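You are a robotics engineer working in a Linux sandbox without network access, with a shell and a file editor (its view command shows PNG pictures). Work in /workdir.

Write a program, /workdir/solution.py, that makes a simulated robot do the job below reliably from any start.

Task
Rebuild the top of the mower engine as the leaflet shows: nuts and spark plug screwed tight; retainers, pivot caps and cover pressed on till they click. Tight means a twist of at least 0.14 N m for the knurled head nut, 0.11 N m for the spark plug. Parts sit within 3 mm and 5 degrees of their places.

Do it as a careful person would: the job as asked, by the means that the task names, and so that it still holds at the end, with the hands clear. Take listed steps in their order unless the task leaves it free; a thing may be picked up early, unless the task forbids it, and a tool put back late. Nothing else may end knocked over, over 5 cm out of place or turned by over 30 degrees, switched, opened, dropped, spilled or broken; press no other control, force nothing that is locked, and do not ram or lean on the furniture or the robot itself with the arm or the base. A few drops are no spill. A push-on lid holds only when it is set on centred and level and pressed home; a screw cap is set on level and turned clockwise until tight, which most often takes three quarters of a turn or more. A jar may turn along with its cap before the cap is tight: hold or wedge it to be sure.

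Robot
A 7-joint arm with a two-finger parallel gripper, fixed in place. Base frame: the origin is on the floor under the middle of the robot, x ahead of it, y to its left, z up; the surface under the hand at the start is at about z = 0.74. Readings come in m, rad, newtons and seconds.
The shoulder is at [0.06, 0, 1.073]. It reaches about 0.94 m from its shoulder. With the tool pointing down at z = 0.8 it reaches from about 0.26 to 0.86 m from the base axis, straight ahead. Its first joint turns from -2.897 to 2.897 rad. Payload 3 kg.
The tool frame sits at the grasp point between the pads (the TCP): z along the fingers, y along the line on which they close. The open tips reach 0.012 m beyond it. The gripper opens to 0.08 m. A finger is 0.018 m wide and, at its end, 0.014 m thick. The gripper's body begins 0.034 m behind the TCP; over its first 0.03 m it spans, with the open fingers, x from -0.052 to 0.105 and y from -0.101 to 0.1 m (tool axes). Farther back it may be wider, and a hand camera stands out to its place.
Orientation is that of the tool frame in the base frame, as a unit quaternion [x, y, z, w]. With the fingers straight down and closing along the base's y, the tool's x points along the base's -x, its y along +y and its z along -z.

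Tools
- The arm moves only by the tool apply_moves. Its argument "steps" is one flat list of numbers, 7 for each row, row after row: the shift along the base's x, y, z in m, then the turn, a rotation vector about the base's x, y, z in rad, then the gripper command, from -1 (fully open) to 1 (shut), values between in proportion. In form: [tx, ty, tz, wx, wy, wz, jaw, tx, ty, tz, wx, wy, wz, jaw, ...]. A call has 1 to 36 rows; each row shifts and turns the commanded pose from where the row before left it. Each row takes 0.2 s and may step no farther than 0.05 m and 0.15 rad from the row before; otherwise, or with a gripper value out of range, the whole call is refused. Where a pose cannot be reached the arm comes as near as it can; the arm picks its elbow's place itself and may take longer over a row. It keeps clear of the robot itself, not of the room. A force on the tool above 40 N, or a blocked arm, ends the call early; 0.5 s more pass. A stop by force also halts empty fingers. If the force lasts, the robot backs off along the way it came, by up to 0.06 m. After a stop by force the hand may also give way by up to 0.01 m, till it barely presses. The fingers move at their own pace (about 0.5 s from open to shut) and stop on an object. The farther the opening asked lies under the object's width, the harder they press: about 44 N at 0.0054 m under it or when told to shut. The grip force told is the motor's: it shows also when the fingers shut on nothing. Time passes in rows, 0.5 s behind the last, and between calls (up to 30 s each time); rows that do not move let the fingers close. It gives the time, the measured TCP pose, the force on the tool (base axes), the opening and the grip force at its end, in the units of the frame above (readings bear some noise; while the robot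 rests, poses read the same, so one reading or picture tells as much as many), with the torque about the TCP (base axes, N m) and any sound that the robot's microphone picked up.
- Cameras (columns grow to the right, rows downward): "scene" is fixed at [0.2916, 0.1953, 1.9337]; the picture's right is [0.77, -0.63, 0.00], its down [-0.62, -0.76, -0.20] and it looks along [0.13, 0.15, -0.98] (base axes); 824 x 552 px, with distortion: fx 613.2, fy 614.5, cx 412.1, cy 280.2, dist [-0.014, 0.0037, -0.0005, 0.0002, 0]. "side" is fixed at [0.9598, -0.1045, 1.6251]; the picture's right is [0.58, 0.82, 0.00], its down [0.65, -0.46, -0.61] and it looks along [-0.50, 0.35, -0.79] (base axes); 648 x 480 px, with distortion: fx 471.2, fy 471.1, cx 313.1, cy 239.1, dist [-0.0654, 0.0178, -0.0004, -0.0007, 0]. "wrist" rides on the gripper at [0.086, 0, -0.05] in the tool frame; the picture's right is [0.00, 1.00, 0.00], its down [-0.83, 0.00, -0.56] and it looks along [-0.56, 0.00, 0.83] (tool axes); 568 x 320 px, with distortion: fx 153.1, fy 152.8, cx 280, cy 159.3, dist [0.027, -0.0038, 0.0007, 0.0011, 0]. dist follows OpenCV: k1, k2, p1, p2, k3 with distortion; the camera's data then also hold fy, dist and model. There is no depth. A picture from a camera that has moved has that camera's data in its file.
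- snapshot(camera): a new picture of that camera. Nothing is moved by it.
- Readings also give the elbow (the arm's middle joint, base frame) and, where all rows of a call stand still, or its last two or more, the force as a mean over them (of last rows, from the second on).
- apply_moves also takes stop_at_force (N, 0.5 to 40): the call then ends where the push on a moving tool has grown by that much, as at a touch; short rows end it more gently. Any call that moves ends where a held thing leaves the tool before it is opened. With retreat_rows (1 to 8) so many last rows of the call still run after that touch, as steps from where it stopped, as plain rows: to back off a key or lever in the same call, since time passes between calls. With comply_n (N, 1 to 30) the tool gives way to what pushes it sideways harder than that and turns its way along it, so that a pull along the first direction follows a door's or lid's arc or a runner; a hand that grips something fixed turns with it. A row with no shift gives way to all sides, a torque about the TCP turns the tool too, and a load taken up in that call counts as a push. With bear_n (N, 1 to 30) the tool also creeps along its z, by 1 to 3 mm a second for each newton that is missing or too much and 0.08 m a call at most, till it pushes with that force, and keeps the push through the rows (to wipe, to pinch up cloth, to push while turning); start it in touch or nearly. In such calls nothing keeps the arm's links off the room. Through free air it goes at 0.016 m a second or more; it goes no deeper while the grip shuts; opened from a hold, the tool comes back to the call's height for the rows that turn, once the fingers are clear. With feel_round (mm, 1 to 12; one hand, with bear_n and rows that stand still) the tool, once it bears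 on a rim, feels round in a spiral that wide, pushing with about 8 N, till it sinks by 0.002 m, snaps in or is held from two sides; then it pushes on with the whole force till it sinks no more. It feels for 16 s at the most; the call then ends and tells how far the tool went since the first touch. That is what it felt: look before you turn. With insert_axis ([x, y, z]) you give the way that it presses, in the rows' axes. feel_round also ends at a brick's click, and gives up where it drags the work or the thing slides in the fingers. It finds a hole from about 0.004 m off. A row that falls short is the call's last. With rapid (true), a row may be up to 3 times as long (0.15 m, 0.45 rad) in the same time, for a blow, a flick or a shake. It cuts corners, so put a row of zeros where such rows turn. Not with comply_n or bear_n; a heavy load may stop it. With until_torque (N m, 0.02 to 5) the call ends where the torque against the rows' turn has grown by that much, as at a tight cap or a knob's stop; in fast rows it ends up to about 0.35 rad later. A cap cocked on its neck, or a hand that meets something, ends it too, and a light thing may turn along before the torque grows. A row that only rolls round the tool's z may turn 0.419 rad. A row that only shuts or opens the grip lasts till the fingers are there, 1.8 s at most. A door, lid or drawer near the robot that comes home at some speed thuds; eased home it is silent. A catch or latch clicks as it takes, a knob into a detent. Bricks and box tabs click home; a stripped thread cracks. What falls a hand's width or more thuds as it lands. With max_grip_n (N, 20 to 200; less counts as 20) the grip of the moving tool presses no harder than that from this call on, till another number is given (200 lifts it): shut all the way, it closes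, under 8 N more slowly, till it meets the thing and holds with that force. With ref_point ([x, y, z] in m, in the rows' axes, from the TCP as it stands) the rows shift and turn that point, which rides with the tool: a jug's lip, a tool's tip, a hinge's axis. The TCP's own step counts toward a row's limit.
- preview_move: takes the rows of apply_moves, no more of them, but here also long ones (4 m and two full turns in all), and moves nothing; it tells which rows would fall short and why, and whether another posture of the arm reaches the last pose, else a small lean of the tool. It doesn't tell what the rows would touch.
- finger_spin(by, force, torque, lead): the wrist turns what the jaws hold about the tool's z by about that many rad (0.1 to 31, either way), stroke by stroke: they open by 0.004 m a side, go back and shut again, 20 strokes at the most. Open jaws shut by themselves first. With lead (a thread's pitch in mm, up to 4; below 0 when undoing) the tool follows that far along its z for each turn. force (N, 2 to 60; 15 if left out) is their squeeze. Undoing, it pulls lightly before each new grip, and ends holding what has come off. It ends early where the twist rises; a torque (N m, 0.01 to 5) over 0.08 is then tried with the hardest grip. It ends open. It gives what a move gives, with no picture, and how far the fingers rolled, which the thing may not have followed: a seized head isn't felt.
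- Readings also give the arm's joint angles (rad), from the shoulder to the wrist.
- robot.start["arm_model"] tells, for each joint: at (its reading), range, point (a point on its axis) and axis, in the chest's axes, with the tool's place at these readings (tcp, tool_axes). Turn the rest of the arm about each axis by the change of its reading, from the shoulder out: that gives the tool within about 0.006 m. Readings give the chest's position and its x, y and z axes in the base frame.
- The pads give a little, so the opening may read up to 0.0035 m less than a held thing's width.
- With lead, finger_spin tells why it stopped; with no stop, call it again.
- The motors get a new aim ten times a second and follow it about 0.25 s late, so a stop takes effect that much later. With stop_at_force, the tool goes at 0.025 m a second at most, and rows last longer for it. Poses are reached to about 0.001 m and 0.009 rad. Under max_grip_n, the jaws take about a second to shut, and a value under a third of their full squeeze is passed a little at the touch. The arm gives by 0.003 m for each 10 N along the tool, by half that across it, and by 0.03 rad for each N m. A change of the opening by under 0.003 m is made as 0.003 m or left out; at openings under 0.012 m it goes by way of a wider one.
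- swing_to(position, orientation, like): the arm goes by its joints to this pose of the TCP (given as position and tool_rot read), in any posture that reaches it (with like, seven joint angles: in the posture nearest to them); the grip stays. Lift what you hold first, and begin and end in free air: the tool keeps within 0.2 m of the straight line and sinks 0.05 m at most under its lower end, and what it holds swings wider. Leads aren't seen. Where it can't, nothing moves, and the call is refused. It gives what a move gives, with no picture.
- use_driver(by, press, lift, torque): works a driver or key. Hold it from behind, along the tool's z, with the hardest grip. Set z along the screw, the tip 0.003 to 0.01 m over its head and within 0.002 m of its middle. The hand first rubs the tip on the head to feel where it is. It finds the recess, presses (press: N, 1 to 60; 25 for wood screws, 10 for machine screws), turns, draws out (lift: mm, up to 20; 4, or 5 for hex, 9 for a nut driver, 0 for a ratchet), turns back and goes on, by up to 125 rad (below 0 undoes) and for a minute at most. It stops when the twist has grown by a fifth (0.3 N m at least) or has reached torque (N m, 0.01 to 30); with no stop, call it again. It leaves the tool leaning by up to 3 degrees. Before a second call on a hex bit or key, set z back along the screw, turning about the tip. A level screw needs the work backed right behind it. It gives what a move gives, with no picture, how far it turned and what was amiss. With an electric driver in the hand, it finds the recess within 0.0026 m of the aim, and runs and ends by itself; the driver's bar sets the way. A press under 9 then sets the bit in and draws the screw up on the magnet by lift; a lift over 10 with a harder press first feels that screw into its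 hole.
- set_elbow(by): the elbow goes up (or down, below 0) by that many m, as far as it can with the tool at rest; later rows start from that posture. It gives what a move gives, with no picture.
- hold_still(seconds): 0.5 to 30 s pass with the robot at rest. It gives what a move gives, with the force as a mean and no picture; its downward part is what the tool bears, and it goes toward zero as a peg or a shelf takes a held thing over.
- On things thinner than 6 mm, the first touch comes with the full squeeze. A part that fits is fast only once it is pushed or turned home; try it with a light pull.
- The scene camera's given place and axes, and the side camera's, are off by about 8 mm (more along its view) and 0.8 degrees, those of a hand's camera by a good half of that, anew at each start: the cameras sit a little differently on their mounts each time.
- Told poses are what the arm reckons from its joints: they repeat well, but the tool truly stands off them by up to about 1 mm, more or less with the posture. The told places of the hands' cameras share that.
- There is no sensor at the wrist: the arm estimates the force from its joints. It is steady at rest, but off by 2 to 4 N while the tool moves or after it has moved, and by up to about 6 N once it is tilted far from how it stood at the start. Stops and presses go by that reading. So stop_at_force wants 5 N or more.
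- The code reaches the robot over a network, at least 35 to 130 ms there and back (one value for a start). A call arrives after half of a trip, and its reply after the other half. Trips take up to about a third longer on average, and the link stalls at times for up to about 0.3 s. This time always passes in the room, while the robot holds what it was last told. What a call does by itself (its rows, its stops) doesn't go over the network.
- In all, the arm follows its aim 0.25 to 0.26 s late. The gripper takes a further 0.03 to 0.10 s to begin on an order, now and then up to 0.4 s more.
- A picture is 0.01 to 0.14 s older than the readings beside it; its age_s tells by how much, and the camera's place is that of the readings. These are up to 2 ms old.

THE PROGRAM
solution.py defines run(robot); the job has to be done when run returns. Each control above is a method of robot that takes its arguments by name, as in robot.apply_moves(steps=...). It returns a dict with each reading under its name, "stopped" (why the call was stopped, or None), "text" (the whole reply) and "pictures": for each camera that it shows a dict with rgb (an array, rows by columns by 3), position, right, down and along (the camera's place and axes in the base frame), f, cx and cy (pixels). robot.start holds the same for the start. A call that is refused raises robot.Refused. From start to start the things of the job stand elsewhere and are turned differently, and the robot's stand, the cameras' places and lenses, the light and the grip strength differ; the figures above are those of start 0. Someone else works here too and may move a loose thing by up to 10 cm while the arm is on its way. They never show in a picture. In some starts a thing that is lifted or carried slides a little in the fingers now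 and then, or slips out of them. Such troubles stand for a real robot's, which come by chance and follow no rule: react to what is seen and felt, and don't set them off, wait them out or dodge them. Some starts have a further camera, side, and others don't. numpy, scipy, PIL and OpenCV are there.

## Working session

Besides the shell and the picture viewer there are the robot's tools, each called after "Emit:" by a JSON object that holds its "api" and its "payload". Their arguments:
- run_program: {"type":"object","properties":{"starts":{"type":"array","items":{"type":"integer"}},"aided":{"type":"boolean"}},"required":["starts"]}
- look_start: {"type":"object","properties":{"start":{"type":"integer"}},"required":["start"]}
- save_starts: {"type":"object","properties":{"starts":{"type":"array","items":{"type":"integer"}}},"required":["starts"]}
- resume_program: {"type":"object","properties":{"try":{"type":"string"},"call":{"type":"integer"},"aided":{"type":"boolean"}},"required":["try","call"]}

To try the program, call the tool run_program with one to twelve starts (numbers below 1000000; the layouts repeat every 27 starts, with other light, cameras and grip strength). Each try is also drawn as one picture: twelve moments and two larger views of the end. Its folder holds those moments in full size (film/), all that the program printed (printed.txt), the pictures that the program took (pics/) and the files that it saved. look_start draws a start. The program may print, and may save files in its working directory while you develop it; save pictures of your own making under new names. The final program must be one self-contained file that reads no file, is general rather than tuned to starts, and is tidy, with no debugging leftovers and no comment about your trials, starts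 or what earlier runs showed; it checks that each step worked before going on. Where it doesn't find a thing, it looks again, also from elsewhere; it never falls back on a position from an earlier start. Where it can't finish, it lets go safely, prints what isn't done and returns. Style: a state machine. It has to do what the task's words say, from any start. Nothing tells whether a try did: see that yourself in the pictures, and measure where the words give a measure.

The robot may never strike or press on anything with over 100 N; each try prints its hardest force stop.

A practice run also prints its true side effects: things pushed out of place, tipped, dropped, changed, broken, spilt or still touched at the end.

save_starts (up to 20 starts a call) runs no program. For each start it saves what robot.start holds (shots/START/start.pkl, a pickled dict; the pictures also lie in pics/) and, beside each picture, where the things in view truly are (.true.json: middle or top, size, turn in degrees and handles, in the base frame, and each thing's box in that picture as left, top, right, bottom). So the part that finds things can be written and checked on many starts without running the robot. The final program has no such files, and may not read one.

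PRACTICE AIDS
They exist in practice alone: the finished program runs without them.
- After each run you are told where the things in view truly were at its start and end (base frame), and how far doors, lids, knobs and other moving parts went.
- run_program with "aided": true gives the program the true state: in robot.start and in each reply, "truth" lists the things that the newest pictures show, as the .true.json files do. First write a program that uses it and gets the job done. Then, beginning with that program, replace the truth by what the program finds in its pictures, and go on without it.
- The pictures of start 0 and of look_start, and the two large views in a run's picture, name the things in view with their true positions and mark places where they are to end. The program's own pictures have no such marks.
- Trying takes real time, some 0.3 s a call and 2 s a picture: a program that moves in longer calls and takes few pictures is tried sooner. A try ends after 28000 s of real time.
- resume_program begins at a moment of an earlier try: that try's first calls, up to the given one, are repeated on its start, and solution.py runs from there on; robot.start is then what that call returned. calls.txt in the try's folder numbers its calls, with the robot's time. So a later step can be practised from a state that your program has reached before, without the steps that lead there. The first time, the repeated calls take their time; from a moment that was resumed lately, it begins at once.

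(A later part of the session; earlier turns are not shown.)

```bash
cd /workdir; sed -n 1,290p src/j_skills.py
```

```text
# ------------------------------------------------------------------------------------------------
# Mounting the parts
# ------------------------------------------------------------------------------------------------

@dataclass(eq=False)
class Step:
    kind: Kind
    place: tuple        # of the part's origin, in the frame of the head or else of the deck
    turns: tuple        # yaws that it may have there; for round parts, the tool's bearings
    lift: float         # how far above its place it is lined up
    opening: float      # of the fingers when they let go
    sweep: float = 0.0  # degrees by which the tool turns it clockwise at one go

    @property
    def on_head(self):
        return self.kind not in (GASKET, HEAD, NUT)


HEAD_TOP = 35.5
TIGHT = 0.22        # N m: more than nuts and plug need, less than the pads slip at
NUT_TURNS, PLUG_TURNS = 6.3, 4.2
STEPS = [Step(GASKET, (0, 0, 1.5), (0,), 60, 10), Step(HEAD, (0, 0, HEAD_TOP), (0,), 52, 76),
         Step(NUT, (-48, 33, HEAD_TOP), (218, 38), 34, 24, 98),
         Step(NUT, (48, -33, HEAD_TOP), (220, 190, 250, 160, 280), 34, 24, 165),
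         Step(NUT, (48, 33, HEAD_TOP), (240, 60), 34, 24, 98),
         Step(NUT, (-48, -33, HEAD_TOP), (220, 190, 250, 160, 280), 34, 24, 165),
         Step(PLUG, (0, PLUG_Y, -12), (140, 155, 125, 70, 85, 55, 110, 170, 40, 95, 185, 200, 25, 10, 215, -5), 36, 30, 35),
         *[Step(SPRING, (x, 0, 0), (90 - 45 * np.sign(x), 270 - 45 * np.sign(x)), 56, 24) for x in SIDES],
         *[Step(RETAINER, (x, 0, 20), (90 - 45 * np.sign(x), 270 - 45 * np.sign(x)), 36, 24) for x in SIDES],
         *[Step(ROD, (x, ROD_Y, 30.5 - ROD_LENGTH), (90, 270), 150, 12) for x in SIDES],
         *[Step(ROCKER, (x, POST_Y, 30.5), (0, 180), 30, 19) for x in SIDES],
         *[Step(CAP, (x, POST_Y, 34.2), (180, 0), 26, 20) for x in SIDES],
         Step(COVER, (0, 26.8, 0), (0, 180), 64, 80)]


class Fitter(Scooper):
    """Knows how each kind of part is mounted, fastened and checked."""
    turned = 0.0  # DEVONLY

    def __init__(self, robot):
        super().__init__(robot)
        self.fast = False       # whether the part of the present step is known to hold
        self.turned = 0.0       # the turns that it has been given

    def base(self, step):
        if not step.on_head:
            return self.deck
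        heads = [thing.pose for thing in self.mounted if thing.kind is HEAD]
        return heads[0] if heads else self.deck.raised(HEAD_TOP)

    def tool_at(self, step, load, yaw):
        """The tool pose that has the load in its place."""
        place, held = self.base(step).moved(*step.place, yaw), load.pose.inverse()
        if step.kind.round or step.kind in (ROD, PLUG):
            place = place.moved(yaw=-bearing(held.R))
        return place @ held

    def retreat(self, step, tool):
        """Where the tool draws back to after it has let go."""
        if step.kind is GASKET:
            return tool.shifted(self.deck.R @ [-18, -18, 0] * MM)
        return tool @ at(z=-32 if step.kind is PLUG else -50)

    def plan_mount(self, step, load, gap):
        """(yaw, spot above the place) from which the load can be mounted, or None."""
        planner = self.planner
        near = () if step.kind is PLUG else self.mounted + self.all_of(BLOCK)
        axis = self.base(step)(*step.place)
        tops = {self.tool_at(step, load, yaw * DEG).raised(step.lift): yaw * DEG for yaw in step.turns}

        def suits(top, joints):
            down = top.raised(-step.lift + 4 * (step.kind is PLUG))
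            path = [down.spun(-share * step.sweep * DEG, axis) for share in np.linspace(0, 1, 5)]
            path.append(self.retreat(step, path[-1]))
            return planner.passes(top, joints, path, step.opening, near) is not None

        spot = planner.first(list(tops), gap, load, suits)
        return spot and (tops[spot.pose], spot)

    def usable(self, step):
        """A test of whether a grasp lets the hand mount the part."""
        known = {}

        def test(grasp):
            load = Thing(step.kind, grasp.held.inverse())
            key = tuple(np.round(self.tool_at(step, load, 0).points(100 * np.eye(3)), 4).flat)
            if key not in known:
                known[key] = self.plan_mount(step, load, grasp.width)
            return known[key]

        return test

    def measure_head(self, view):
        head, = [thing for thing in self.mounted if thing.kind is HEAD]
        hiding = [thing for thing in self.mounted if thing.kind not in (HEAD, GASKET)]
        if self.load:
            hiding.append(Thing(self.load.kind, view.hand @ self.load.pose))
        found = fit([view.without(solids_of(hiding))], head_drawing, head.pose,
                    (0.002, 0.002, 0.0005, 0, 0, 0.03), (4, 3, 2, 1.5))
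        note("head", match=found.match, seen=found.seen, at=self.deck.local(found.pose.p), yaw=(found.pose.yaw - self.deck.yaw) / DEG)
        if found.match > 0.5 and found.seen > 0.3:
            head.pose = Pose(np.r_[found.pose.p[:2], head.pose.p[2]], found.pose.R)
        return found

    def measure_load(self, view):
        """Sees whether the load has slid down between the fingers."""
        load, pose = self.load, view.hand @ self.load.pose
        held, *slid = (fit([view], load.kind.drawing, pose.raised(-slide), (0.0003, 0.0003, 0.002, 0, 0, 0), (3, 2, 1.5))
                       for slide in range(0, 13, 3))
        found = max(slid, key=lambda found: found.match)
        note("load", load.kind.name, held=held.match, match=found.match, seen=found.seen, slide=(pose.p - found.pose.p)[2] / MM)
        if found.match > max(held.match + 0.15, 0.45):
            load.pose = view.hand.inverse() @ pose.raised((found.pose.p - pose.p)[2] / MM)

    def measure_rod(self, view):
        """Finds the held rod's tip; the rod stands partly off the pads' middle, partly it leans."""
        pose = view.hand @ self.load.pose
        poses = [pose.shifted(shift * MM) for shift in lattice(*[np.arange(-10, 10.1, 0.8)] * 2, (0,), 0)[:, :3]]
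        eye = pose.local(view.camera.p)
        score = contrast(view, poses, rod_tip_drawing(eye)) - contrast(view, poses, flanks(0, 0, 3, -22, -6, eye, 6)) / 2
        found = fit([view], rod_tip_drawing, poses[np.argmax(score)], ROUND, (1.5, 1.5))
        note("rod tip", match=found.match, shift=(found.pose.p - pose.p) @ view.hand.R / MM)
        if found.match > 0.6:
            lean = turn(np.cross(found.pose.p - pose.p, UP), 0.5 / (ROD_LENGTH * MM))
            self.load.pose = view.hand.inverse() @ Pose(found.pose.p, lean @ pose.R)

    def line_up(self, step):
        """Brings the load above its place and measures both; returns the tool's pose at the place."""
        plan = self.plan_mount(step, self.load, self.arm.gap)
        if plan is None:
            raise Trouble(f"the {step.kind.name} cannot be brought to its place")
        yaw, spot = plan
        self.travel(spot)
        if step.kind is GASKET:
            self.measure_held_gasket()
            return self.tool_at(step, self.load, yaw)
        view = self.arm.look()
        if step.kind is ROD:
            self.measure_rod(view)
        else:
            self.measure_load(view)
        if step.on_head and step.kind is not COVER:
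            self.measure_head(view)
        return self.tool_at(step, self.load, yaw)

    def lower(self, goal, careful, newtons=6.0):
        """Lowers the load till it rests, slowly from a height (mm) on; returns how high it rests."""
        arm = self.arm
        arm.settle(goal.raised(self.above(goal)), 15)
        for _ in range(3):
            height = self.above(goal)
            arm.touch(goal.raised(-5), newtons, careful + 8)
            note("lower", above=self.above(goal), off=goal.local(arm.pose.p)[:2], force=arm.force)
            if arm.dropped:
                raise Trouble(f"the {self.load.kind.name} slipped out of the fingers")
            if self.above(goal) < 2.5 or height - self.above(goal) < 1.5:
                break
        return self.above(goal)

    def feel_in(self, goal, newtons, **options):
        """Feels round for the hole or the pin that the load has missed."""
        clicked = self.arm.press(newtons, feel_round=3, **options)
        note("feel", above=self.above(goal), off=goal.local(self.arm.pose.p), clicked=clicked)
        return clicked

    def is_fast(self):
        """Tries the load with a light pull."""
        arm = self.arm
        start = arm.aim
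        before = arm.pose.p[2]
        arm.follow([start.raised(3)], 1)
        risen = (arm.pose.p[2] - before) / MM
        note("pull", risen=risen, force=arm.force)
        arm.follow([start], 1)
        return risen < 1.5

    def leave(self, step, pose=None):
        """Lets go of the mounted load and draws back."""
        thing = self.let_go(step.opening)
        thing.pose = pose or Pose(self.base(step)(*step.place), thing.pose.level().R)
        self.mounted.append(thing)
        self.arm.glide(self.retreat(step, self.arm.pose), step=12)
        return thing

    # Parts that are only set in place

    def mount_gasket(self, step):
        arm = self.arm
        goal = self.line_up(step)
        for x, y in [(0, 0)] + [(radius * np.cos(a), radius * np.sin(a)) for radius, count in ((1.2, 6), (2.4, 10), (3.6, 14))
                                for a in np.arange(count) * 2 * np.pi / count]:
            there = goal.shifted(self.deck.R @ [x, y, 0] * MM)
            arm.settle(there.raised(np.clip(self.above(goal) + 4, 48, step.lift)), 15)
            if not arm.touch(there.raised(18), 5):
                break
            note("gasket stop", x=x, y=y, above=self.above(goal))
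        else:
            raise Trouble("the gasket does not go over the studs")
        thing = self.let_go(step.opening)
        thing.pose = self.deck.moved(*step.place)
        self.mounted.append(thing)
        arm.glide(self.retreat(step, arm.aim), step=4)

    def mount_head(self, step):
        goal = self.line_up(step)
        if self.lower(goal, 48, 9) > 12:
            self.feel_in(goal, 10)
            self.arm.touch(self.arm.aim.raised(-self.above(goal) - 4), 9)
        if self.above(goal) > 12:
            raise Trouble("the head does not go down over the studs")
        self.leave(step)

    def mount_spring(self, step):
        goal = self.line_up(step)
        if self.lower(goal, 34) > 12:
            raise Trouble("the spring does not go over the valve")
        self.leave(step)

    def mount_rod(self, step):
        goal = self.line_up(step)
        if self.lower(goal, ROD_LENGTH - 30.5 + 8) > 90:
            self.feel_in(goal, 6)
            self.arm.touch(self.arm.aim.raised(-self.above(goal) - 4), 6)
        if self.above(goal) > 55:
            slid = max(self.above(goal) - (ROD_LENGTH - 30.5), 0) % 10
            self.load.pose = self.load.pose.moved(z=-slid)
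            raise Trouble("the push rod does not go into its hole")
        self.leave(step)

    def mount_rocker(self, step):
        goal = self.line_up(step)
        if self.lower(goal, 20) > 2.5:
            self.feel_in(goal, 6)
        if self.above(goal) > 2.5:
            raise Trouble("the rocker does not go over its post")
        self.leave(step)

    # Parts that click home

    def mount_push_fit(self, step):
        arm, name = self.arm, step.kind.name
        goal = self.line_up(step)
        height = self.lower(goal, {RETAINER: 14, CAP: 17, COVER: 58}[step.kind], 7)
        clicked = arm.snapped
        if height > 3.5:
            clicked |= self.feel_in(goal, 24)
        if self.above(goal) > 3.5:
            raise Trouble(f"the {name} does not go on")
        clicked = clicked or arm.press(24) or arm.press(30)
        note("pressed", above=self.above(goal), clicked=clicked, force=arm.force)
        arm.follow([arm.aim.raised(arm.force[2] / 2.5)], 3)
        arm.aim = arm.pose
        if not clicked and not self.is_fast():
            raise Trouble(f"the {name} does not click home")
        self.fast = True
        self.leave(step)

    def fasten_push_fit(self, step, thing):
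        """Presses a part home with the finger tips, after it has got away from between them."""
        arm, top = self.arm, max(high[2] for _, high, _ in step.kind.boxes)
        home = Pose(thing.pose(z=top + 12), pointing(self.base(step).yaw + step.turns[0] * DEG))
        self.come_down_on(home.raised(16), 9)
        arm.touch(home, 7)
        if self.above(home) > 3.5 or not (arm.press(24) or arm.press(30) or self.above(home) < 0.8):
            raise Trouble(f"the {step.kind.name} does not click home")
        arm.glide(arm.aim.raised(50), step=12)

    # Parts that are screwed

    def start_thread(self, step, goal):
        """Turns the load clockwise under a light push till its thread has caught."""
        arm, axis, self.turned = self.arm, self.base(step)(*step.place), 0.0
        for _ in range(3):
            start = arm.aim
            arm.follow([start.raised(-1).spun(-share * step.sweep * DEG, axis) for share in np.linspace(0, 1, 4)])
            arm.follow([arm.aim.raised(1)])
            if self.is_fast():
                return
            arm.follow([start.raised(2).spun(-share * step.sweep * DEG, axis) for share in np.linspace(1, 0, 4)])
            arm.touch(start.raised(-4), 5)
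        raise Trouble(f"the {step.kind.name}'s thread does not catch")

    def screw(self, start, sweep, opening, turns, most):
        """Turns a part clockwise, hold after hold, by most turns at the most; True once it is tight.

        The torque reading is noisy, so it counts only when the part has had about the turns that
        its thread takes, and only if it passes TIGHT in several strokes.
        """
        arm, stalls = self.arm, []
        self.come_down_on(start, opening)
```

```bash
cd /workdir; sed -n 266,300p src/i_bench.py; cat src/g_arm.py src/h_plan.py
```

```text
            tool = thing.pose @ grasp.tool
            spare, _ = self.planner.rate([tool], grasp.opening, (thing,), seed=arm.joints)
            if apart(tool.p, planned.p) < 7 and abs(wrap(bearing(tool.R) - bearing(planned.R))) < 0.2 and spare[0] > -1:
                break
        else:
            raise Trouble(f"the {name} keeps moving")
        back = spot.pose.p - planned.p
        arm.settle(tool.shifted(0.6 * back))
        if arm.touch(tool, 8, 7):
            if self.above(tool) > 3:
                raise Trouble(f"the fingers met something on their way to the {name}")
            tool = tool.raised(self.above(tool) + 1)
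        arm.settle(tool)
        miss = (thing.pose @ grasp.tool).local(arm.pose.p) * [1, 0, 1]
        arm.grip(arm.SHUT)
        note("grip", name, gap=arm.gap, force=arm.reply["grip_force"], miss=miss, cost=grasp.cost)
        if not -3.5 < arm.gap - grasp.width < 3:
            raise Trouble(f"the fingers did not close on the {name} as they should")
        self.loose.remove(thing)
        self.hold(thing.kind, grasp, grasp.held.inverse().shifted(-miss * MM))
        arm.glide(tool.shifted(back), step=15)
        if thing.kind is ROD:
            arm.glide(arm.aim.raised(10))
        return True

    def tip_up(self, thing):
        """Tips a fallen thing up by a quarter turn; False if it cannot be taken as it lies."""
        kind = thing.kind
        if not self.pick(thing, tipping_grasps(kind)):
            return False
        self.load.kind = kind.righted
        self.rise()
        thing = self.put_down(lambda there: True)
        self.search(thing)
        if thing.kind is kind:
# ------------------------------------------------------------------------------------------------
# Moving
# ------------------------------------------------------------------------------------------------

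def between(a, b, step, angle):
    """Evenly spaced poses from a (left out) to b, at most step (mm) and angle apart."""
    shift, twist = b.p - a.p, rotvec(b.R @ a.R.T)
    count = int(np.ceil(max(np.linalg.norm(shift) / (step * MM), np.linalg.norm(twist) / angle, 1e-6)))
    return [Pose(a.p + shift * k / count, turn(twist, k / count) @ a.R) for k in range(1, count + 1)]


class Arm:
    """The robot's controls in terms of poses and millimetres, and its latest readings."""

    SHUT = 0.0

    def __init__(self, robot):
        self.robot = robot
        self.chain = Chain(robot.start)
        self.mount = np.zeros(6)
        self.read(robot.start)
        self.aim, self.aim_known = self.pose, False
        self.opening = min(self.gap, 80.0) if robot.start["grip_force"] < 3 else self.SHUT
        self.eye = self.pose.inverse() @ View(robot.snapshot(camera="wrist")["pictures"]["wrist"]).told

    def read(self, reply):
        self.reply, self.chain.effort = reply, 0
        self.pose = Pose(reply["position"], Rotation.from_quat(reply["tool_rot"]).as_matrix())
        self.joints = np.array(reply["joint angles"])
        self.gap = reply["finger_gap"] / MM
        self.force = np.array(reply.get("mean force", reply["ft_force"]))
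        self.twist = reply["wrist_torque"][2]
        self.stopped = reply["stopped"] or any("out of reach" in name for name in reply)
        self.stalled = "torque grew" in str(self.stopped)
        self.dropped = "left the tool" in str(self.stopped)
        self.snapped = any(word in str(reply.get("heard", "")) for word in ("snap", "click"))

    def send(self, stops, **options):
        """Runs one row for each (pose, opening); False if the robot stopped short."""
        for first in range(0, len(stops), 36):
            steps = []
            for pose, opening in stops[first:first + 36]:
                steps += [*(pose.p - self.aim.p), *rotvec(pose.R @ self.aim.R.T), 1 - opening / 40]
                self.aim, self.opening = pose, opening
            try:
                self.read(self.robot.apply_moves(steps=[float(v) for v in steps], **options))
            except self.robot.Refused as refusal:
                self.aim, self.aim_known = self.pose, False
                raise Trouble(f"a move was refused ({refusal})") from refusal
            if self.stopped or "bear_n" in options:
                self.aim, self.aim_known = self.pose, False
            if self.stopped:
                return False
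        return True

    def follow(self, poses, step=40.0, **options):
        """Goes along straight lines through the poses; False if the robot stopped short."""
        rows = [self.aim]
        for pose in poses:
            rows += between(rows[-1], pose, step, 0.14) + [pose]
        return self.send([(pose, self.opening) for pose in rows[1:] + rows[-1:]], **options)

    def glide(self, *poses, step=40.0):
        """Goes through free air."""
        if not self.follow(poses, step):
            raise Trouble("the arm was stopped on its way")
        self.learn()

    def learn(self):
        """Learns from the readings of a free tool where the commanded pose stands."""
        shift, twist = self.pose.p - self.aim.p, rotvec(self.pose.R @ self.aim.R.T)
        if np.linalg.norm(shift) > 20 * MM:
            self.aim = self.pose
            raise Trouble("the arm fell short of its goal")
        gain = 0.4 if self.aim_known and np.linalg.norm(shift) < 2 * MM else 1.0
        self.aim = Pose(self.aim.p + gain * shift, turn(twist, gain) @ self.aim.R)
        self.aim_known = True

    def settle(self, pose, step=40.0):
        """Glides to the pose and corrects what is left."""
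        for _ in range(3):
            self.glide(pose, step=step)
            if (np.linalg.norm(self.pose.p - pose.p) < 0.55 * MM
                    and np.linalg.norm(rotvec(self.pose.R @ pose.R.T)) < 0.009):
                break

    def touch(self, pose, newtons=6.0, careful=100.0):
        """Goes toward the pose, most slowly for the last stretch (mm); True if it met something."""
        left = self.aim.p - pose.p
        near = pose.shifted(left * min(1, careful * MM / (np.linalg.norm(left) + 1e-9)))
        rows = between(self.aim, near, 5, 0.1) + between(near, pose, 2.4, 0.1) + [pose] * 2
        return not self.send([(row, self.opening) for row in rows], stop_at_force=newtons)

    def press(self, newtons, rows=10, **options):
        """Bears on the work along the fingers; True if it was heard to click home."""
        self.send([(self.aim, self.opening)] * rows, bear_n=newtons, **options)
        return self.snapped

    def rolls(self, start, angle, opening):
        """Rows that turn an upright tool about its own axis and let it come to rest."""
        count = int(abs(angle) / 0.4) + 1
        return [(start.spun(angle * min(k, count) / count), opening) for k in range(1, count + 2)]

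    def centred(self, pose):
        """The pose, shifted toward where the fixed thing between the jaws has drawn the tool."""
        across = self.pose.R[:, 1] * [1, 1, 0]
        return pose.shifted(across * (across @ (self.pose.p - pose.p)) / 2)

    def swing(self, pose, joints):
        """Goes to the pose by the joints; False if the robot finds no way."""
        try:
            self.read(self.robot.swing_to(
                position=pose.p.tolist(), orientation=Rotation.from_matrix(pose.R).as_quat().tolist(),
                like=joints.tolist()))
        except self.robot.Refused:
            return False
        self.aim, self.aim_known = self.pose, False
        if self.stopped:
            raise Trouble("a swing was stopped")
        return True

    def grip(self, opening, **options):
        self.send([(self.aim, float(np.clip(opening, 0, 80)))], **options)

    def look(self):
        picture = self.robot.snapshot(camera="wrist")["pictures"]["wrist"]
        return View(picture, self.mount, self.pose, self.gap)

    def overview(self):
        return View(self.robot.snapshot(camera="scene")["pictures"]["scene"])

    def viewpoint(self, target, yaw, pitch, distance):
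        """The tool pose that has the target in the middle of the picture, distance (mm) away."""
        R = pointing(yaw, pitch)
        return Pose(target - R @ self.eye(0, 0, distance), R)


# ------------------------------------------------------------------------------------------------
# Grasps
# ------------------------------------------------------------------------------------------------

@dataclass(eq=False)
class Grasp:
    tool: Pose          # the tool in the thing's frame before the jaws close ...
    held: Pose          # ... and after they have pulled the thing straight
    width: float
    opening: float
    cost: float = 0.0


@dataclass
class Seat:
    """A place where the jaws can close on a thing, in the frame of its patch on the table."""
    width: float
    tips: float         # height of the finger tips, and the highest that still gives a hold
    highest: float
    yaws: tuple
    ys: tuple = (0,)
    spare: float = 9.0
    skew: float = 0.0   # degrees by which the closing jaws may turn the thing
    cost: float = 0.0
    floor: float = 0.0  # height of what lies under the finger tips

    def grasp(self, kind, y, yaw, pitch, skew=0.0, roll=0.0, aside=0.0, spare=None, along=None):
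        opening = min(self.width / np.cos(skew) + 18 * abs(np.tan(skew)) + (spare or self.spare), 80)
        along = np.clip(pitch / (6 * DEG), -3.5, 3.5) if along is None else along
        height = max(self.tips, self.floor + 2 + (9 - along * np.sign(pitch)) * np.sin(abs(pitch))
                     + (opening / 2 + 14 + abs(aside)) * np.sin(abs(roll)))
        if height + self.width / 2 * np.sin(abs(roll)) > self.highest:
            return None
        frame = kind.rest.inverse() @ at(0, y, height)
        held = frame @ at(R=pointing(yaw, pitch)) @ at(-along, 0, -12)
        tool = (frame @ at(R=pointing(yaw + skew, pitch) @ turn([1, 0, 0], roll))
                @ at(-along, aside, -12))
        return Grasp(tool, held, self.width, opening,
                     self.cost + (abs(pitch) / 2 + abs(skew) / 3 + abs(roll)) / DEG + abs(y - self.ys[0]) / 3)


ANY_YAW, ACROSS, ALONG = tuple(range(0, 360, 15)), (90, 270), (0, 180)
SEATS = {
    HEAD: [Seat(59, 35.5, 40, ACROSS, (1,), 15, floor=33.7)],
    COVER: [Seat(66.4, 38, 45, ACROSS, (0,), 14), Seat(18, 58, 63, ANY_YAW, (0,), 14, 8, 10, 55)],
    ROCKER: [Seat(16, 2, 7, ACROSS, (0, -12, 12, -23, 23), skew=40),
             Seat(66, 2, 7, ALONG, spare=14, skew=14, cost=10)],
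    PLUG: [Seat(13, 3, 8.5, ACROSS, (-10, -20, -30, 33), 11, 35, 10), Seat(23, 3, 8.5, ACROSS, (12,), 9, 30, 10),
           Seat(70, 3, 8.5, ALONG, spare=10, cost=30)],
    ROD: [Seat(6, ROD_LENGTH - 14, ROD_LENGTH, ACROSS, spare=14),
          Seat(6, ROD_LENGTH - 14, ROD_LENGTH, ANY_YAW, spare=14, cost=15)],
    NUT: [Seat(18, 6, 13, ANY_YAW, spare=10)],
    SPRING: [Seat(20, 11, 14, ANY_YAW)],
    RETAINER: [Seat(20, 2, 5.8, ANY_YAW)],
    CAP: [Seat(14.6, 7.5, 12, ANY_YAW)],
}
SEATS |= {kind: [Seat(2 * kind.half[0], 3, 8, ANY_YAW if kind.round else ACROSS, spare=12, skew=10),
                 Seat(2 * kind.half[-1], 3, 8, ALONG, spare=12, skew=10, cost=10)] for kind in FALLEN}


def plain_grasps(kind, seats=None, pitches=(0, -10, 10, -20, 18, -30, -40)):
    grasps = [seat.grasp(kind, y, yaw * DEG, pitch * DEG) for seat in seats or SEATS[kind]
              for y in seat.ys for yaw in seat.yaws for pitch in pitches]
    return [grasp for grasp in grasps if grasp]


def mounting_grasps(kind):
    """The holds from which a thing can be put in its place."""
    if kind is PLUG:
        tools = [PLUG.rest.inverse() @ at(0, -13, 16.5, pointing(-90 * DEG, -pitch * DEG)) for pitch in (35, 42, 28)]
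        return [Grasp(tool, tool, 13, 24, 7 * k) for k, tool in enumerate(tools)]
    if kind is ROD:
        return plain_grasps(kind)
    return plain_grasps(kind, [replace(SEATS[kind][0], ys=SEATS[kind][0].ys[:1])], (0,))


def tipping_grasps(kind):
    """The holds from which a fallen thing can be tipped so far that it falls into its next rest."""
    held = kind.righted.rest.inverse() @ at(0, 0, 18, pointing(270 * DEG, 25 * DEG))
    width, ahead = 2 * kind.half[0], 4 if kind.proper.round and not kind.round else 2
    yaws = ANY_YAW if kind.round else ACROSS if kind.righted.righted else (270,)
    return [Grasp(kind.rest.inverse() @ at(z=16.5).moved(yaw=yaw * DEG) @ at(ahead, R=pointing(0, pitch * DEG)),
                  held, width, min(width + 12, 80), pitch + 42) for yaw in yaws for pitch in (-42, -37)]


def makeshift_grasp(kind, genes):
    """A skewed, leant and lopsided hold from nine numbers between 0 and 1; None if it is no hold."""
    seat = SEATS[kind][int(genes[0] * len(SEATS[kind]))]
    pitch, skew, roll, aside, spare, along = 2 * genes[3:9] - 1
    spare = 5.5 + abs(spare) * (seat.spare - 5.5)
    yaw = 360 * genes[2] if kind.round else seat.yaws[int(genes[2] * len(seat.yaws))]
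    return seat.grasp(kind, seat.ys[int(genes[1] * len(seat.ys))], yaw * DEG, (40 * pitch - 12) * DEG,
                      skew * seat.skew * DEG, roll * 16 * DEG * (kind not in (HEAD, COVER)),
                      aside * (spare / 2 - 1.5), spare, 4 * along)


def load_balls(thing):
    """Balls that cover a thing, in the frame in which its pose is given."""
    points = []
    for low, high, radius in thing.kind.boxes:
        ticks = [np.unique(np.linspace(a, b, int((b - a) / 16) + 2)) for a, b in zip(low, high)]
        points.append(lattice(*ticks, 0)[:, :3])
        points += [ring(*corner, radius, 6) for corner in lattice(*[t[[0, -1]] for t in ticks[:2]], ticks[2], 0)[:, :3]]
    points = np.unique(np.vstack(points), axis=0)
    return np.c_[thing.pose.points(points) / MM, np.full(len(points), 4.0)]


# ------------------------------------------------------------------------------------------------
# Planning
# ------------------------------------------------------------------------------------------------

@dataclass
class Spot:
    """A tool pose with its posture, and the way from there up to where the arm can swing freely."""
    pose: Pose
    joints: np.ndarray
    way: list
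    top_joints: np.ndarray


class Planner:
    """Knows where everything stands and finds ways for the arm that keep clear of it."""

    HOVER = 50.0
    MOST_TWIST = 1.25   # of the upper arm, in a posture that is chosen freely
    SWIVELS = (0.0, 0.45, -0.45, 0.8, -0.8)

    def __init__(self, chain, table, things, care=6.0):
        self.chain, self.table, self.things = chain, table, things
        self.care = care    # the room that the hand's body is given; the arm gets twice as much
        foot = Pose(np.r_[chain.shoulder[:2], table])
        self.body = [Solid(foot, *upright(100, -100, 220)), Solid(foot, *upright(130, 220, 420))]

    def rate(self, poses, gap, but=(), load=None, seed=None, swivel=None):
        """The room (mm) to spare at each tool pose, below 0 if there is none, and the postures."""
        solids = solids_of(thing for thing in self.things if thing not in but)
        balls = np.array([hand_balls(one, self.care) for one in np.atleast_1d(gap)])
        if load is not None:
            balls = np.concatenate([balls, load_balls(load)[None]], 1)
        radii = balls[0, :, 3]
        centres = (np.array([pose.p for pose in poses])[:, None]
                   + balls[..., :3] @ np.array([pose.R.T for pose in poses]) * MM)
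        spare = room(solids + self.body, centres, radii)
        spare[((centres[..., 2] - self.table) / MM - radii).min(1) < -0.5] = -99
        q, some = np.zeros((len(poses), 7)), np.flatnonzero(spare > -10)
        if len(some):
            seed = None if seed is None else np.broadcast_to(seed, q.shape)[some]
            swivel = None if swivel is None else np.broadcast_to(swivel, len(q))[some]
            q[some], good = self.chain.solve([poses[k] for k in some], swivel, seed)
            good &= abs(q[some, 2]) < (self.MOST_TWIST if seed is None else np.pi)
            centres, radii = self.chain.arm_balls(q[some])
            radii = radii + 2 * self.care
            good &= ((centres[..., 2] - self.table) / MM - radii).min(1) > 0
            spare[some] = np.where(good, np.minimum(spare[some], room(solids, centres, radii)), -99)
        return spare, q

    def passes(self, start, joints, poses, gap, but=(), load=None, margin=0.0):
        """The posture at the end of straight lines through the poses, or None if they are barred."""
        path = [start]
        for pose in poses:
            path += between(path[-1], pose, 12, 0.1)
        rolls = np.cumsum([0] + [rotvec(a.R.T @ b.R)[2] for a, b in zip(path, path[1:])])
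        spare, q = self.rate(path, gap, but, load, joints + np.outer(rolls, np.eye(7)[6]))
        smooth = abs(np.diff(q, axis=0)).max() < 0.5
        least = min(max(spare[0], -8) - 0.5, max(spare[-1] - 0.5, 0), margin)
        return q[-1] if smooth and spare[1:].min() >= least else None

    def way_up(self, pose, joints, gap, load=None):
        """A Spot for the pose, or None if there is no way from it up above everything."""
        balls = np.vstack([hand_balls(gap, self.care)] + ([] if load is None else [load_balls(load)]))
        azimuth, radius = self.chain.azimuth(pose.p), self.chain.radius(pose.p)
        lean = rotvec(pose.R @ pointing(bearing(pose.R)).T)
        tops = []
        for aside, wanted, upright_share in itertools.product(
                (0, 0.25, -0.25), (np.clip(radius, 0.38, 0.7), 0.62, 0.48), (0, 1)):
            R = turn(UP, aside) @ turn(lean, -upright_share) @ pose.R
            height = self.table + (320 - ((balls[:, :3] @ R[2]) - balls[:, 3]).min()) * MM
            tops.append(Pose(np.r_[self.chain.shoulder[:2], max(height, pose.p[2])]
                             + wanted * heading(azimuth + aside), R))
        spare, _ = self.rate(tops, gap, (), load, joints)
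        tops = [top for top, free in zip(tops, spare) if free > 0][:8]
        for shift in (0 * UP, 50 * UP, -50 * pose.R[:, 2], 120 * UP, -120 * pose.R[:, 2], 220 * UP):
            first = pose.shifted(shift * MM)
            halfway = self.passes(pose, joints, [first], gap, (), load)
            for top in tops if halfway is not None else ():
                end = self.passes(first, halfway, [top], gap, (), load)
                if end is not None and abs(end[2]) < max(1.4, abs(joints[2]) + 0.2):
                    return Spot(pose, joints, [first, top], end)
        return None

    def first(self, poses, gap, load=None, suits=None):
        """The Spot of the first of the tool poses that has room and whose posture suits, or None."""
        for swivel in self.SWIVELS:
            spare, q = self.rate(poses, gap, (), load, swivel=swivel)
            for k in np.flatnonzero(spare >= 0)[:24]:
                spot = (suits is None or suits(poses[k], q[k])) and self.way_up(poses[k], q[k], gap, load)
                if spot:
                    return spot
        return None

    def grasps(self, thing, choice, but=()):
        """(grasp, posture) for those of the grasps that have room, the most promising first."""
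        for swivel in self.SWIVELS:
            spare, q = self.rate([thing.pose @ grasp.tool for grasp in choice],
                                 [grasp.opening for grasp in choice], (thing, *but), swivel=swivel)
            cost = ([grasp.cost for grasp in choice] + 10 * np.maximum(abs(q[:, 6]) - 2.2, 0)
                    + 30 * np.maximum(1.0 - q[:, 3], 0) - 12 / self.care * np.minimum(spare, 8))
            yield from [(choice[k], q[k]) for k in np.argsort(cost) if spare[k] >= 0][:10]

    def makeshift_grasps(self, thing):
        """Holds for a thing in a tight corner, bred from random ones for the room that they leave."""
        dice, bred = np.random.default_rng(0), []
        brood = dice.random((3000, 10))
        for spread in (0.12, 0.1, 0.07, 0.05, 0.04, 0.03, 0.02, 0):
            grasps = [makeshift_grasp(thing.kind, genes) for genes in brood]
            brood, grasps = brood[[bool(grasp) for grasp in grasps]], list(filter(None, grasps))
            swivels = np.take(self.SWIVELS, np.int32(brood[:, 9] * len(self.SWIVELS)))
            spare, q = self.rate([thing.pose @ grasp.tool for grasp in grasps],
                                 [grasp.opening for grasp in grasps], (thing,), swivel=swivels)
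            merit = np.minimum(spare, 5) - [0.03 * grasp.cost for grasp in grasps] - 10 * np.maximum(0.8 - q[:, 3], 0)
            best = np.argsort(-merit)[:40]
            bred += [grasps[k] for k in best if spare[k] >= 0]
            brood = np.clip(brood[np.tile(best, 12)] + spread * dice.normal(size=(480, 10)), 0, 0.999)
            note("bred", thing.kind.name, spare=spare[best[0]], q4=q[best[0], 3], swivel=swivels[best[0]], n=len(bred)) if not spread else None
        return bred

    def approach(self, thing, grasp, joints, load=None):
        """The Spot from which the tool goes straight to the grasp and comes back, or None."""
        tool = thing.pose @ grasp.tool
        inward = -heading(self.chain.azimuth(tool.p))
        for back in (-tool.R[:, 2], UP, unit(UP + 0.5 * inward), unit(UP - 0.5 * inward)):
            hover = tool.shifted(back * self.HOVER * MM)
            there = self.passes(tool, joints, [hover], grasp.opening, (thing,))
            if there is not None:
                spot = self.way_up(hover, there, grasp.opening, load)
                if spot:
                    return spot
        return None
```

```bash
cd /workdir; cat src/e_parts.py src/f_find.py
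```

```text
# ------------------------------------------------------------------------------------------------
# The engine and its parts. Round parts have their origin at the foot of their axis; the block,
# the gasket and the head have it on their top face.
# ------------------------------------------------------------------------------------------------

TABLE_GUESS = 0.74
DECK = 160.0        # the block's top face over the table
STUDS = [(-48, 33), (48, 33), (48, -33), (-48, -33)]
SIDES = (16, -16)   # x of the two valves, rocker posts and push rods
POST_Y, ROD_Y, PLUG_Y = 27, 54, -34
ROD_LENGTH = 126
ROD_END = ((3, ROD_LENGTH - 3), (2.1, ROD_LENGTH - 0.9), (0.8, ROD_LENGTH))


def deck_drawing(eye):
    return np.vstack([frame(-60, 60, -49, 69, 0, 12, 10), circle(0, 0, 0, 18.5, 20, 1)]
                     + [circle(x, ROD_Y, 0, 3.5, 8, 1) for x in SIDES]
                     + [flanks(x, y, 3.7, 8, 40, eye, 4) for x, y in STUDS])


def gasket_drawing(eye):
    holes = np.vstack([circle(0, 0, 0, 33, 24, 0)] + [circle(x, y, 0, 4.4, 8, 0) for x, y in STUDS]
                      + [circle(x, ROD_Y, 0, 4.2, 6, 0) for x in SIDES])
    holes[:, 3:6] *= -1
    rows = np.vstack([rounded(-60, 60, -49, 69, 0, 12, 10), holes])
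    rows[np.sum(rows[:, 3:6] * (eye - rows[:, :3]), 1) > 0, 2] = -1.5
    return rows


def stand_drawing(eye):
    return np.vstack([frame(30, 40, -40, 60, -1.5, 2, 12, -1), frame(-40, -30, -40, 60, -1.5, 2, 12, -1),
                      line((-28, 2, -8.5), (28, 2, -8.5), (0, -1, 0), 8, -1),
                      line((-28, 18, -8.5), (28, 18, -8.5), (0, 1, 0), 8, -1)])


def head_drawing(eye):
    return np.vstack([frame(-60, 60, -49, 67, 0, 12, 8), circle(0, PLUG_Y, 0, 7.2, 14, 1),
                      frame(-29.5, 29.5, -13.5, 67.5, 10, 3, 6)]
                     + [circle(x, y, 0, 4.35, 8, 1) for x, y in STUDS])


def silhouette(*bodies, spacing=3.0, marks=()):
    return lambda eye: np.vstack([outline(bodies, eye, spacing), *marks])


rod_top_drawing = silhouette(turned((3, ROD_LENGTH - 20), *ROD_END), spacing=2)


def rod_tip_drawing(eye):
    arc = np.linspace(0, 1.4, 5)
    rows = outline([turned((3, 70), *zip(3 * np.cos(arc), 3 - 3 * np.sin(arc)))], eye, 0.7)
    return rows[(rows[:, 2] < 3.5) | (rows[:, 2] < 40) & (np.arange(len(rows)) % 6 == 0)]


def nut_drawing(eye):
    holes = [circle(0, 0, z, 4.2, 12, 1) for z, side in ((17.3, 1), (0.3, -1)) if side * unit(eye - z * UP)[2] > 0.2]
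    return np.vstack([outline([turned((10, 0), (10, 2.6)), turned((8.8, 2.6), (8.8, 17))], eye, 3), *holes])


def holder_drawing(eye):
    return np.vstack([frame(-80, 80, -30, 30, 23, 2, 8), circle(-55, 0, 23, 7, 16, 1)])


def leaflet_drawing(eye):
    return np.vstack([line((-210, 0, 3), (210, 0, 3), (0, -1, 0), 30, 0)]
                     + [line((x, 10, 17), (x, 75, 130), (np.sign(x), 0, 0), 10, 0) for x in (-216, 216)])


def upright(radius, bottom, top, x=0, y=0):
    return (x, y, bottom), (x, y, top), radius


def box(x0, x1, y0, y1, z0, z1, corner=0):
    return (x0 + corner, y0 + corner, z0), (x1 - corner, y1 - corner, z1), corner


def at(x=0.0, y=0.0, z=0.0, R=np.eye(3)):
    return Pose(np.array([x, y, z]) * MM, R)


@dataclass(eq=False)
class Kind:
    name: str
    count: int
    drawing: object
    boxes: list             # (low corner, high corner, swelling) of the solids that cover it
    colour: str = ""        # its patch of colour as it lies on the table: half sizes and height
    half: tuple = ()
    level: float = 8.0
    rest: Pose = field(default_factory=at)      # its frame in that of the patch, on the table
    ways: int = 1           # in how many ways round the patch can be read
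    righted: "Kind" = None  # if it has fallen over: what it is once it is tipped up by a quarter turn

    @property
    def round(self):
        return len(self.half) == 1

    @property
    def proper(self):
        return self.righted.proper if self.righted else self

    @property
    def core(self):
        """Points round its largest solid, a little inside it."""
        low, high, radius = max(self.boxes, key=lambda b: np.prod(np.subtract(b[1], b[0]) + [2 * b[2], 2 * b[2], 0]))
        return np.vstack([ring(*corner, max(radius - 1.5, 0), 8) for corner in box_points(low, high)])


BLOCK = Kind("block", 1, deck_drawing,
             [box(-122, 122, -83.5, 107.5, -160, -142), box(-46, 41, -80, 104, -142, -137),
              box(-46, 41, -63, 87, -142, -105), box(-80, 87, -59, 83, -142, -58, 8),
              box(66, 76, -65, 89, -142, -55), box(-88, 94, -16, 40, -128, -72),
              box(-115, 130, -1, 25, -113, -87), box(-62, 62, -52, 72, -58, 0, 10)]
             + [upright(4, 0, 44, x, y) for x, y in STUDS])
LEAFLET = Kind("leaflet", 1, leaflet_drawing,
               [box(-218, 218, 15.2 * k - 3, 190, 26.6 * k, 26.6 * k + 27) for k in range(10)])
HEAD = Kind("head", 1, head_drawing,
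            [box(-60, 60, -49, 69, -34, 0, 10), box(-29.5, 29.5, -13.5, 67.5, 0, 10)]
            + [upright(r, z0, z1, x, y) for x in SIDES
               for y, r, z0, z1 in ((POST_Y, 6.4, 0, 30), (POST_Y, 3.75, 30, 46), (0, 4.5, 0, 29))],
            "grey", (60, 59), 34, at(0, -9, 34), 4)
GASKET = Kind("gasket", 1, gasket_drawing, [box(-60, 60, -49, 69, -1.5, 0, 10)],
              "copper", (60, 59), 15, at(0, -10, 15.3), 4)
STAND = Kind("gasket's stand", 1, stand_drawing, [box(-50, 60, -42, 62, -15.3, -1.5)])
COVER = Kind("cover", 1, silhouette(slab(-33.2, 33.2, -44.4, 44.4, 0, 55, 2), spacing=6),
             [box(-33.2, 33.2, -44.4, 44.4, 0, 55), upright(9, 55, 69)], "black", (33, 44), 45, ways=4)
HOLDER = Kind("rod holder", 1, holder_drawing, [box(-80, 80, -30, 30, 0, 23)],
              "pale", (80, 30), 23, ways=2)
ROD = Kind("push rod", 2, silhouette(turned((3, 25), *ROD_END), spacing=2), [upright(3, 0, ROD_LENGTH)])
ROCKER_BODY = np.vstack([box_points((-x, -y, 0), (x, y, z)) for x, y, z in (
    (8, 10, 9), (7.7, 20, 7), (7.4, 29.4, 4.2), (6.2, 32, 3.4), (3.6, 33, 3))])
ROCKER = Kind("rocker", 2, silhouette(ROCKER_BODY, spacing=4),
              [box(-8, 8, -33, 33, 0, 10)], "black", (8, 33))
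PLUG = Kind("spark plug", 1,
            silhouette(turned((6.5, 0), (6.5, 12)), turned((9, 12), (9, 17)), turned((10.8, 17), (10.8, 32)),
                       turned((6.7, 32), (5.7, 62)), turned((3, 62), (3, 70))),
            [upright(6.5, 0, 12), upright(11.5, 12, 32), upright(6.7, 32, 70)],
            "grey", (8, 33), 10, at(0, 35, 10, turn([1, 0, 0], 90 * DEG)), 2)
NUT = Kind("nut", 4, nut_drawing, [upright(10, 0, 18)], "brass", (9.5,))
SPRING = Kind("spring", 2, silhouette(turned((8.6, 0), (9.6, 1), (9.6, 19), (8.6, 20))),
              [upright(10, 0, 20)], "blue", (10,))
RETAINER = Kind("retainer", 2, silhouette(turned((9.8, 0), (10.1, 8)), marks=[circle(0, 0, 8, 3, 10, 1)]),
                [upright(10, 0, 8)], "grey", (10.5,))
CAP = Kind("pivot cap", 2, silhouette(turned((5.8, 0), (5.8, 6.2)),
                                      turned((7.2, 6.2), (7.2, 14), (6.5, 14.8)), spacing=2.5),
           [upright(7.3, 0, 15.5)], "red", (7.3,))
LOOSE = (HEAD, GASKET, COVER, ROCKER, PLUG, NUT, SPRING, CAP, RETAINER)


def lying(kind, half, height, middle, tilt=90, yaw=0):
    """The kind on its side, with its top toward the patch's -y."""
    R = turn([1, 0, 0], tilt * DEG) @ turn(UP, yaw * DEG)
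    return replace(kind, half=half, rest=at(z=height, R=R) @ at(z=-middle), righted=kind)


def upside_down(kind, height):
    """The lying kind, tipped over once more."""
    R = turn([1, 0, 0], 180 * DEG) @ turn(UP, 90 * DEG * (not kind.proper.round))
    return replace(kind, half=kind.proper.half[::-1], rest=at(z=height, R=R), righted=kind)


LYING_NUT = lying(NUT, (9, 9), 9.4, 9, 94)
LYING_CAP = lying(CAP, (7, 7.5), 7.2, 8.5)
LYING_ROCKER = lying(ROCKER, (33, 5), 8, 5, yaw=90)
FALLEN = (LYING_NUT, LYING_CAP, LYING_ROCKER, lying(SPRING, (9.6, 10), 9.6, 10),
          upside_down(LYING_NUT, 17.3), upside_down(LYING_CAP, 14.8), upside_down(LYING_ROCKER, 9))


@dataclass(eq=False)
class Thing:
    kind: Kind
    pose: Pose

    @property
    def solids(self):
        return [Solid(self.pose, *shape) for shape in self.kind.boxes]

    @property
    def patch(self):
        return self.pose @ self.kind.rest.inverse()


def solids_of(things):
    return [solid for thing in things for solid in thing.solids]


# ------------------------------------------------------------------------------------------------
# Finding things
# ------------------------------------------------------------------------------------------------

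def find_deck(view, table):
    """The pose of the block's top face, known by the dark disc of its piston, or None."""
    sheet = Sheet([view], np.r_[view.camera.p[:2], table + DECK * MM], 460, 2.0)
    light = sheet.blend(lambda v: v.tint[..., 2])
    radius = np.linalg.norm(sheet.offsets(45), axis=-1)
    disc = radius < 46
    pattern = np.interp(radius, [17, 20, 31, 35], [-1.0, -0.55, -0.55, 0.0])
    pattern = np.float32((pattern - pattern[disc].mean()) * disc)
    mean, seen = sheet.mean(light, disc)
    spread = np.maximum(sheet.mean(light ** 2, disc)[0] - mean ** 2, 0) + 1e-3
    score = cv2.filter2D(light, -1, pattern) / np.sqrt(spread * np.sum(pattern ** 2) * disc.sum())
    score *= (seen > 0.99) & (sheet.mean(sheet.share("grey", "black"), disc)[0] > 0.8)
    if score.max() < 0.6:
        return None
    middle = sheet.point(*np.unravel_index(score.argmax(), score.shape))
    poses = [Pose.flat(*middle, yaw * DEG) for yaw in range(0, 360, 3)]
    rows = np.vstack([frame(-60, 60, -49, 69, 0, 12, 10)] + [circle(x, ROD_Y, 0, 3.5, 8, 1) for x in SIDES])
    found = fit([view], deck_drawing, poses[np.argmax(contrast(view, poses, rows))], FLAT_ANY_HEIGHT)
    return found.pose if found.match > 0.5 else None


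def aim_at_deck(view, deck):
    """The Fit whose mount makes the room's camera see the deck where it is known to be."""
    view.mount = np.zeros(6)
    poses = [deck.shifted(shift * MM) for shift in lattice(*[np.arange(-45, 46, 1.5)] * 2, (0,), 0)[:, :3]]
    seen = poses[np.argmax(contrast(view, poses, deck_drawing(deck.local(view.camera.p))))]
    view.mount[3:] = np.cross(*unit(view.told.local([seen.p, deck.p])))
    return fit([view], deck_drawing, deck, np.zeros(6), (2, 1.5, 1.5), calibrate=True)


class Table:
    """The table's top within reach: all but stretches without wood that are wider than any part."""

    def __init__(self, views, deck, shoulder):
        self.top = deck(z=-DECK)[2]
        self.sheet = Sheet(views, deck(z=-DECK), 800, 4.0, Thing(BLOCK, deck).solids)
        bare = self.sheet.share("wood", "shade", "pale") < 0.5
        wide = ndimage.distance_transform_edt(bare, self.sheet.step) > 75
        self.inland = np.minimum(ndimage.distance_transform_edt(~wide, self.sheet.step) - 75,
                                 980 - np.linalg.norm((self.sheet.points - shoulder)[..., :2], axis=-1) / MM)

    def margin(self, points):
        """How far (mm) the points lie inside the table's top."""
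        cells = (np.asarray(points) - self.sheet.middle)[..., :2] / MM / self.sheet.step
        return ndimage.map_coordinates(self.inland, np.moveaxis(cells + self.sheet.size // 2, -1, 0),
                                       order=1, cval=-1)


def find_leaflet(table, deck):
    """The leaflet on its stand, known by the long edge between its paper and the table, or None."""
    sheet = table.sheet
    allowed = np.all(abs(deck.local(sheet.points) - [0, 175, -DECK]) < [550, 275, 1], -1)
    paper, wood = sheet.share("grey", "black"), sheet.share("wood", "shade", "pale")
    offsets, found = sheet.offsets(250), []
    for yaw in deck.yaw + np.arange(-45, 46, 2) * DEG:
        x, y, _ = np.moveaxis(offsets @ turn(UP, yaw), -1, 0)
        score = (allowed * sheet.mean(paper, (abs(x) < 212) & (abs(y - 16) < 12))[0]
                 * sheet.mean(wood, (abs(x) < 216) & (abs(y + 12) < 8))[0]
                 * (1 + sheet.mean(wood, (abs(abs(x) - 232) < 10) & (abs(y - 6) < 10))[0]) / 2)
        found.append((score.max(), Pose(sheet.point(*np.unravel_index(score.argmax(), score.shape)),
                                        turn(UP, yaw))))
    score, pose = max(found, key=lambda pair: pair[0])
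    return Thing(LEAFLET, fit(sheet.views, leaflet_drawing, pose, FLAT).pose) if score > 0.55 else None


def patches(sheet, kind, table):
    """(score, pose on the table) where a patch of the kind's colour and shape stands out."""
    own, wood = sheet.share(kind.colour), sheet.share("wood", "shade", "pale")
    allowed = table.margin(sheet.points) > 8
    margin = 2 + 0.1 * min(kind.half)
    offsets = sheet.offsets(np.linalg.norm(kind.half) + 3 * margin + 6)
    best, best_yaw = np.zeros_like(own), np.zeros_like(own)
    for yaw in [0] if kind.round else np.arange(0, np.pi, min(12 * DEG, 8 / max(kind.half))):
        local = abs(offsets @ turn(UP, yaw))[..., :2]
        out = np.linalg.norm(local, axis=-1) - kind.half if kind.round else (local - kind.half).max(-1)
        inner, outer = (out < -margin / 2) & (out > -22), (out > margin) & (out < 2 * margin + 4)
        inside, seen = sheet.mean(own, inner)
        score = ((inside - sheet.mean(own, outer)[0]) * (seen > 0.5) * allowed
                 * np.interp(sheet.mean(wood, outer)[0], [0.4, 0.72], [0, 1]))
        best_yaw[score > best] = yaw
        best = np.maximum(best, score)
    for _ in range(kind.count + 2):
        cell = np.unravel_index(best.argmax(), best.shape)
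        if best[cell] > 0.35:
            yield best[cell], Pose.flat(*sheet.point(*cell)[:2], table.top, best_yaw[cell])
        cv2.circle(best, (int(cell[1]), int(cell[0])), int(max(*kind.half, 16) / sheet.step), 0, -1)


def nearest_views(views, point, hiding, count):
    """The closest few views that have the point in sight."""
    clear = [view for view in views
             if view.sample(view.clear_of(hiding), view.pixels(point[None]))[0] > 0.99]
    return sorted(clear, key=lambda view: np.linalg.norm(view.camera.p - point))[:count]


def find_things(views, wanted, known, table, middle, half):
    """Things lying on the table round middle, beside the known ones; wanted has counts by kind."""
    found = []
    for kind, count in wanted.items():
        hiding = solids_of(known + found)
        sheet = Sheet(views, np.r_[middle[:2], table.top + kind.level * MM], half,
                      2.5 if min(kind.half) < 12 else 5.0, hiding)
        rated = []
        for score, patch in patches(sheet, kind, table):
            pose = patch @ kind.rest
            near = nearest_views(views, patch(z=kind.level), hiding, 3)
            if near and not kind.round:
                best = pinpoint(near, Thing(kind, pose), 16 if kind is PLUG else 6)
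                score, pose = score * min(best.match / 0.7, 1), best.pose
            rated.append((score, Thing(kind, pose)))
        rated.sort(key=lambda pair: -pair[0])
        found += [thing for score, thing in rated[:count] if score > 0.4]
    return found


def colour_share(view, thing):
    """How much of what shows inside the thing's outline has the thing's colour."""
    mask = np.zeros_like(view.open)
    view.paint(mask, thing.pose.points(thing.kind.core), 1.0)
    mask *= view.open
    colours = ("grey", "black") if thing.kind is PLUG else (thing.kind.colour,)
    return np.sum(mask * view.coloured(*colours)) / (mask.sum() + 1)


def pinpoint(views, thing, reach=8, ways=None):
    """The best fit of the thing's drawing within reach (mm) of where it is thought to be."""
    kind, ways, fits = thing.kind, ways or thing.kind.ways, []
    small = min(kind.half) < 12
    shifts = lattice(*[np.arange(-reach, reach + 1, 1.0 if kind.round else 2.0)] * 2, (0,), 0)[:, :3]
    slews = np.arange(-reach - 4, reach + 5, 4) * DEG if small and not kind.round else [0]
    for way in range(ways):
        patch = thing.patch.moved(yaw=2 * np.pi * way / ways)
        slewed = [patch.moved(yaw=slew) @ kind.rest for slew in slews]
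        poses = [pose.shifted(shift * MM) for pose in slewed for shift in shifts]
        score = sum(contrast(view, poses, kind.drawing((patch @ kind.rest).local(view.camera.p)), kind.colour)
                    for view in views)
        found = fit(views, kind.drawing, poses[np.argmax(score)], ROUND if kind.round else FLAT,
                    (3, 2, 1.5) if small else (6, 4, 3, 2, 1.5))
        fits.append((found.match + score.max() / len(views), found))
    return max(fits, key=lambda pair: pair[0])[1]


def pinpoint_rod(view, pose):
    """The fit of a rod that leans in its holder; its pose is that of an upright rod with the same top."""
    across = unit(np.cross(view.camera.p - pose.p, UP))
    poses = [Pose(pose.p + foot * across * MM, turn(np.cross(UP, top - foot * across), 1 / ROD_LENGTH) @ pose.R)
             for foot in np.arange(-6, 7, 2) for top in lattice(*[np.arange(-12, 12.1, 1.5)] * 2, (0,), 0)[:, :3]]
    eye = pose.local(view.camera.p)
    score = (contrast(view, poses, ROD.drawing(eye)) + contrast(view, poses, rod_top_drawing(eye)) / 2
             - contrast(view, poses, flanks(0, 0, 3, ROD_LENGTH + 2, ROD_LENGTH + 10, eye, 4)) / 2)
    found = fit([view], ROD.drawing, poses[np.argmax(score)], (0.002, 0.002, 0, 0.03, 0.03, 0), (3, 2, 1.5))
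    return replace(found, pose=Pose(found.pose(z=ROD_LENGTH) - ROD_LENGTH * MM * UP, pose.R))


def recognise(views, thing):
    """(kind, pose) that tell whether the thing stands as it should, or how it has fallen."""
    proper, rated = thing.kind.proper, []
    for kind in [proper] + [kind for kind in FALLEN if kind.proper is proper]:
        found = pinpoint(views, Thing(kind, thing.patch @ kind.rest), 12, 1 if kind.round else 12)
        note("form", kind.name, tilt=kind.rest.tilt / DEG, match=found.match, seen=found.seen)
        rated.append((found.match + 0.06 * (kind is proper), kind, found.pose))
    return max(rated, key=lambda entry: entry[0])[1:]
```

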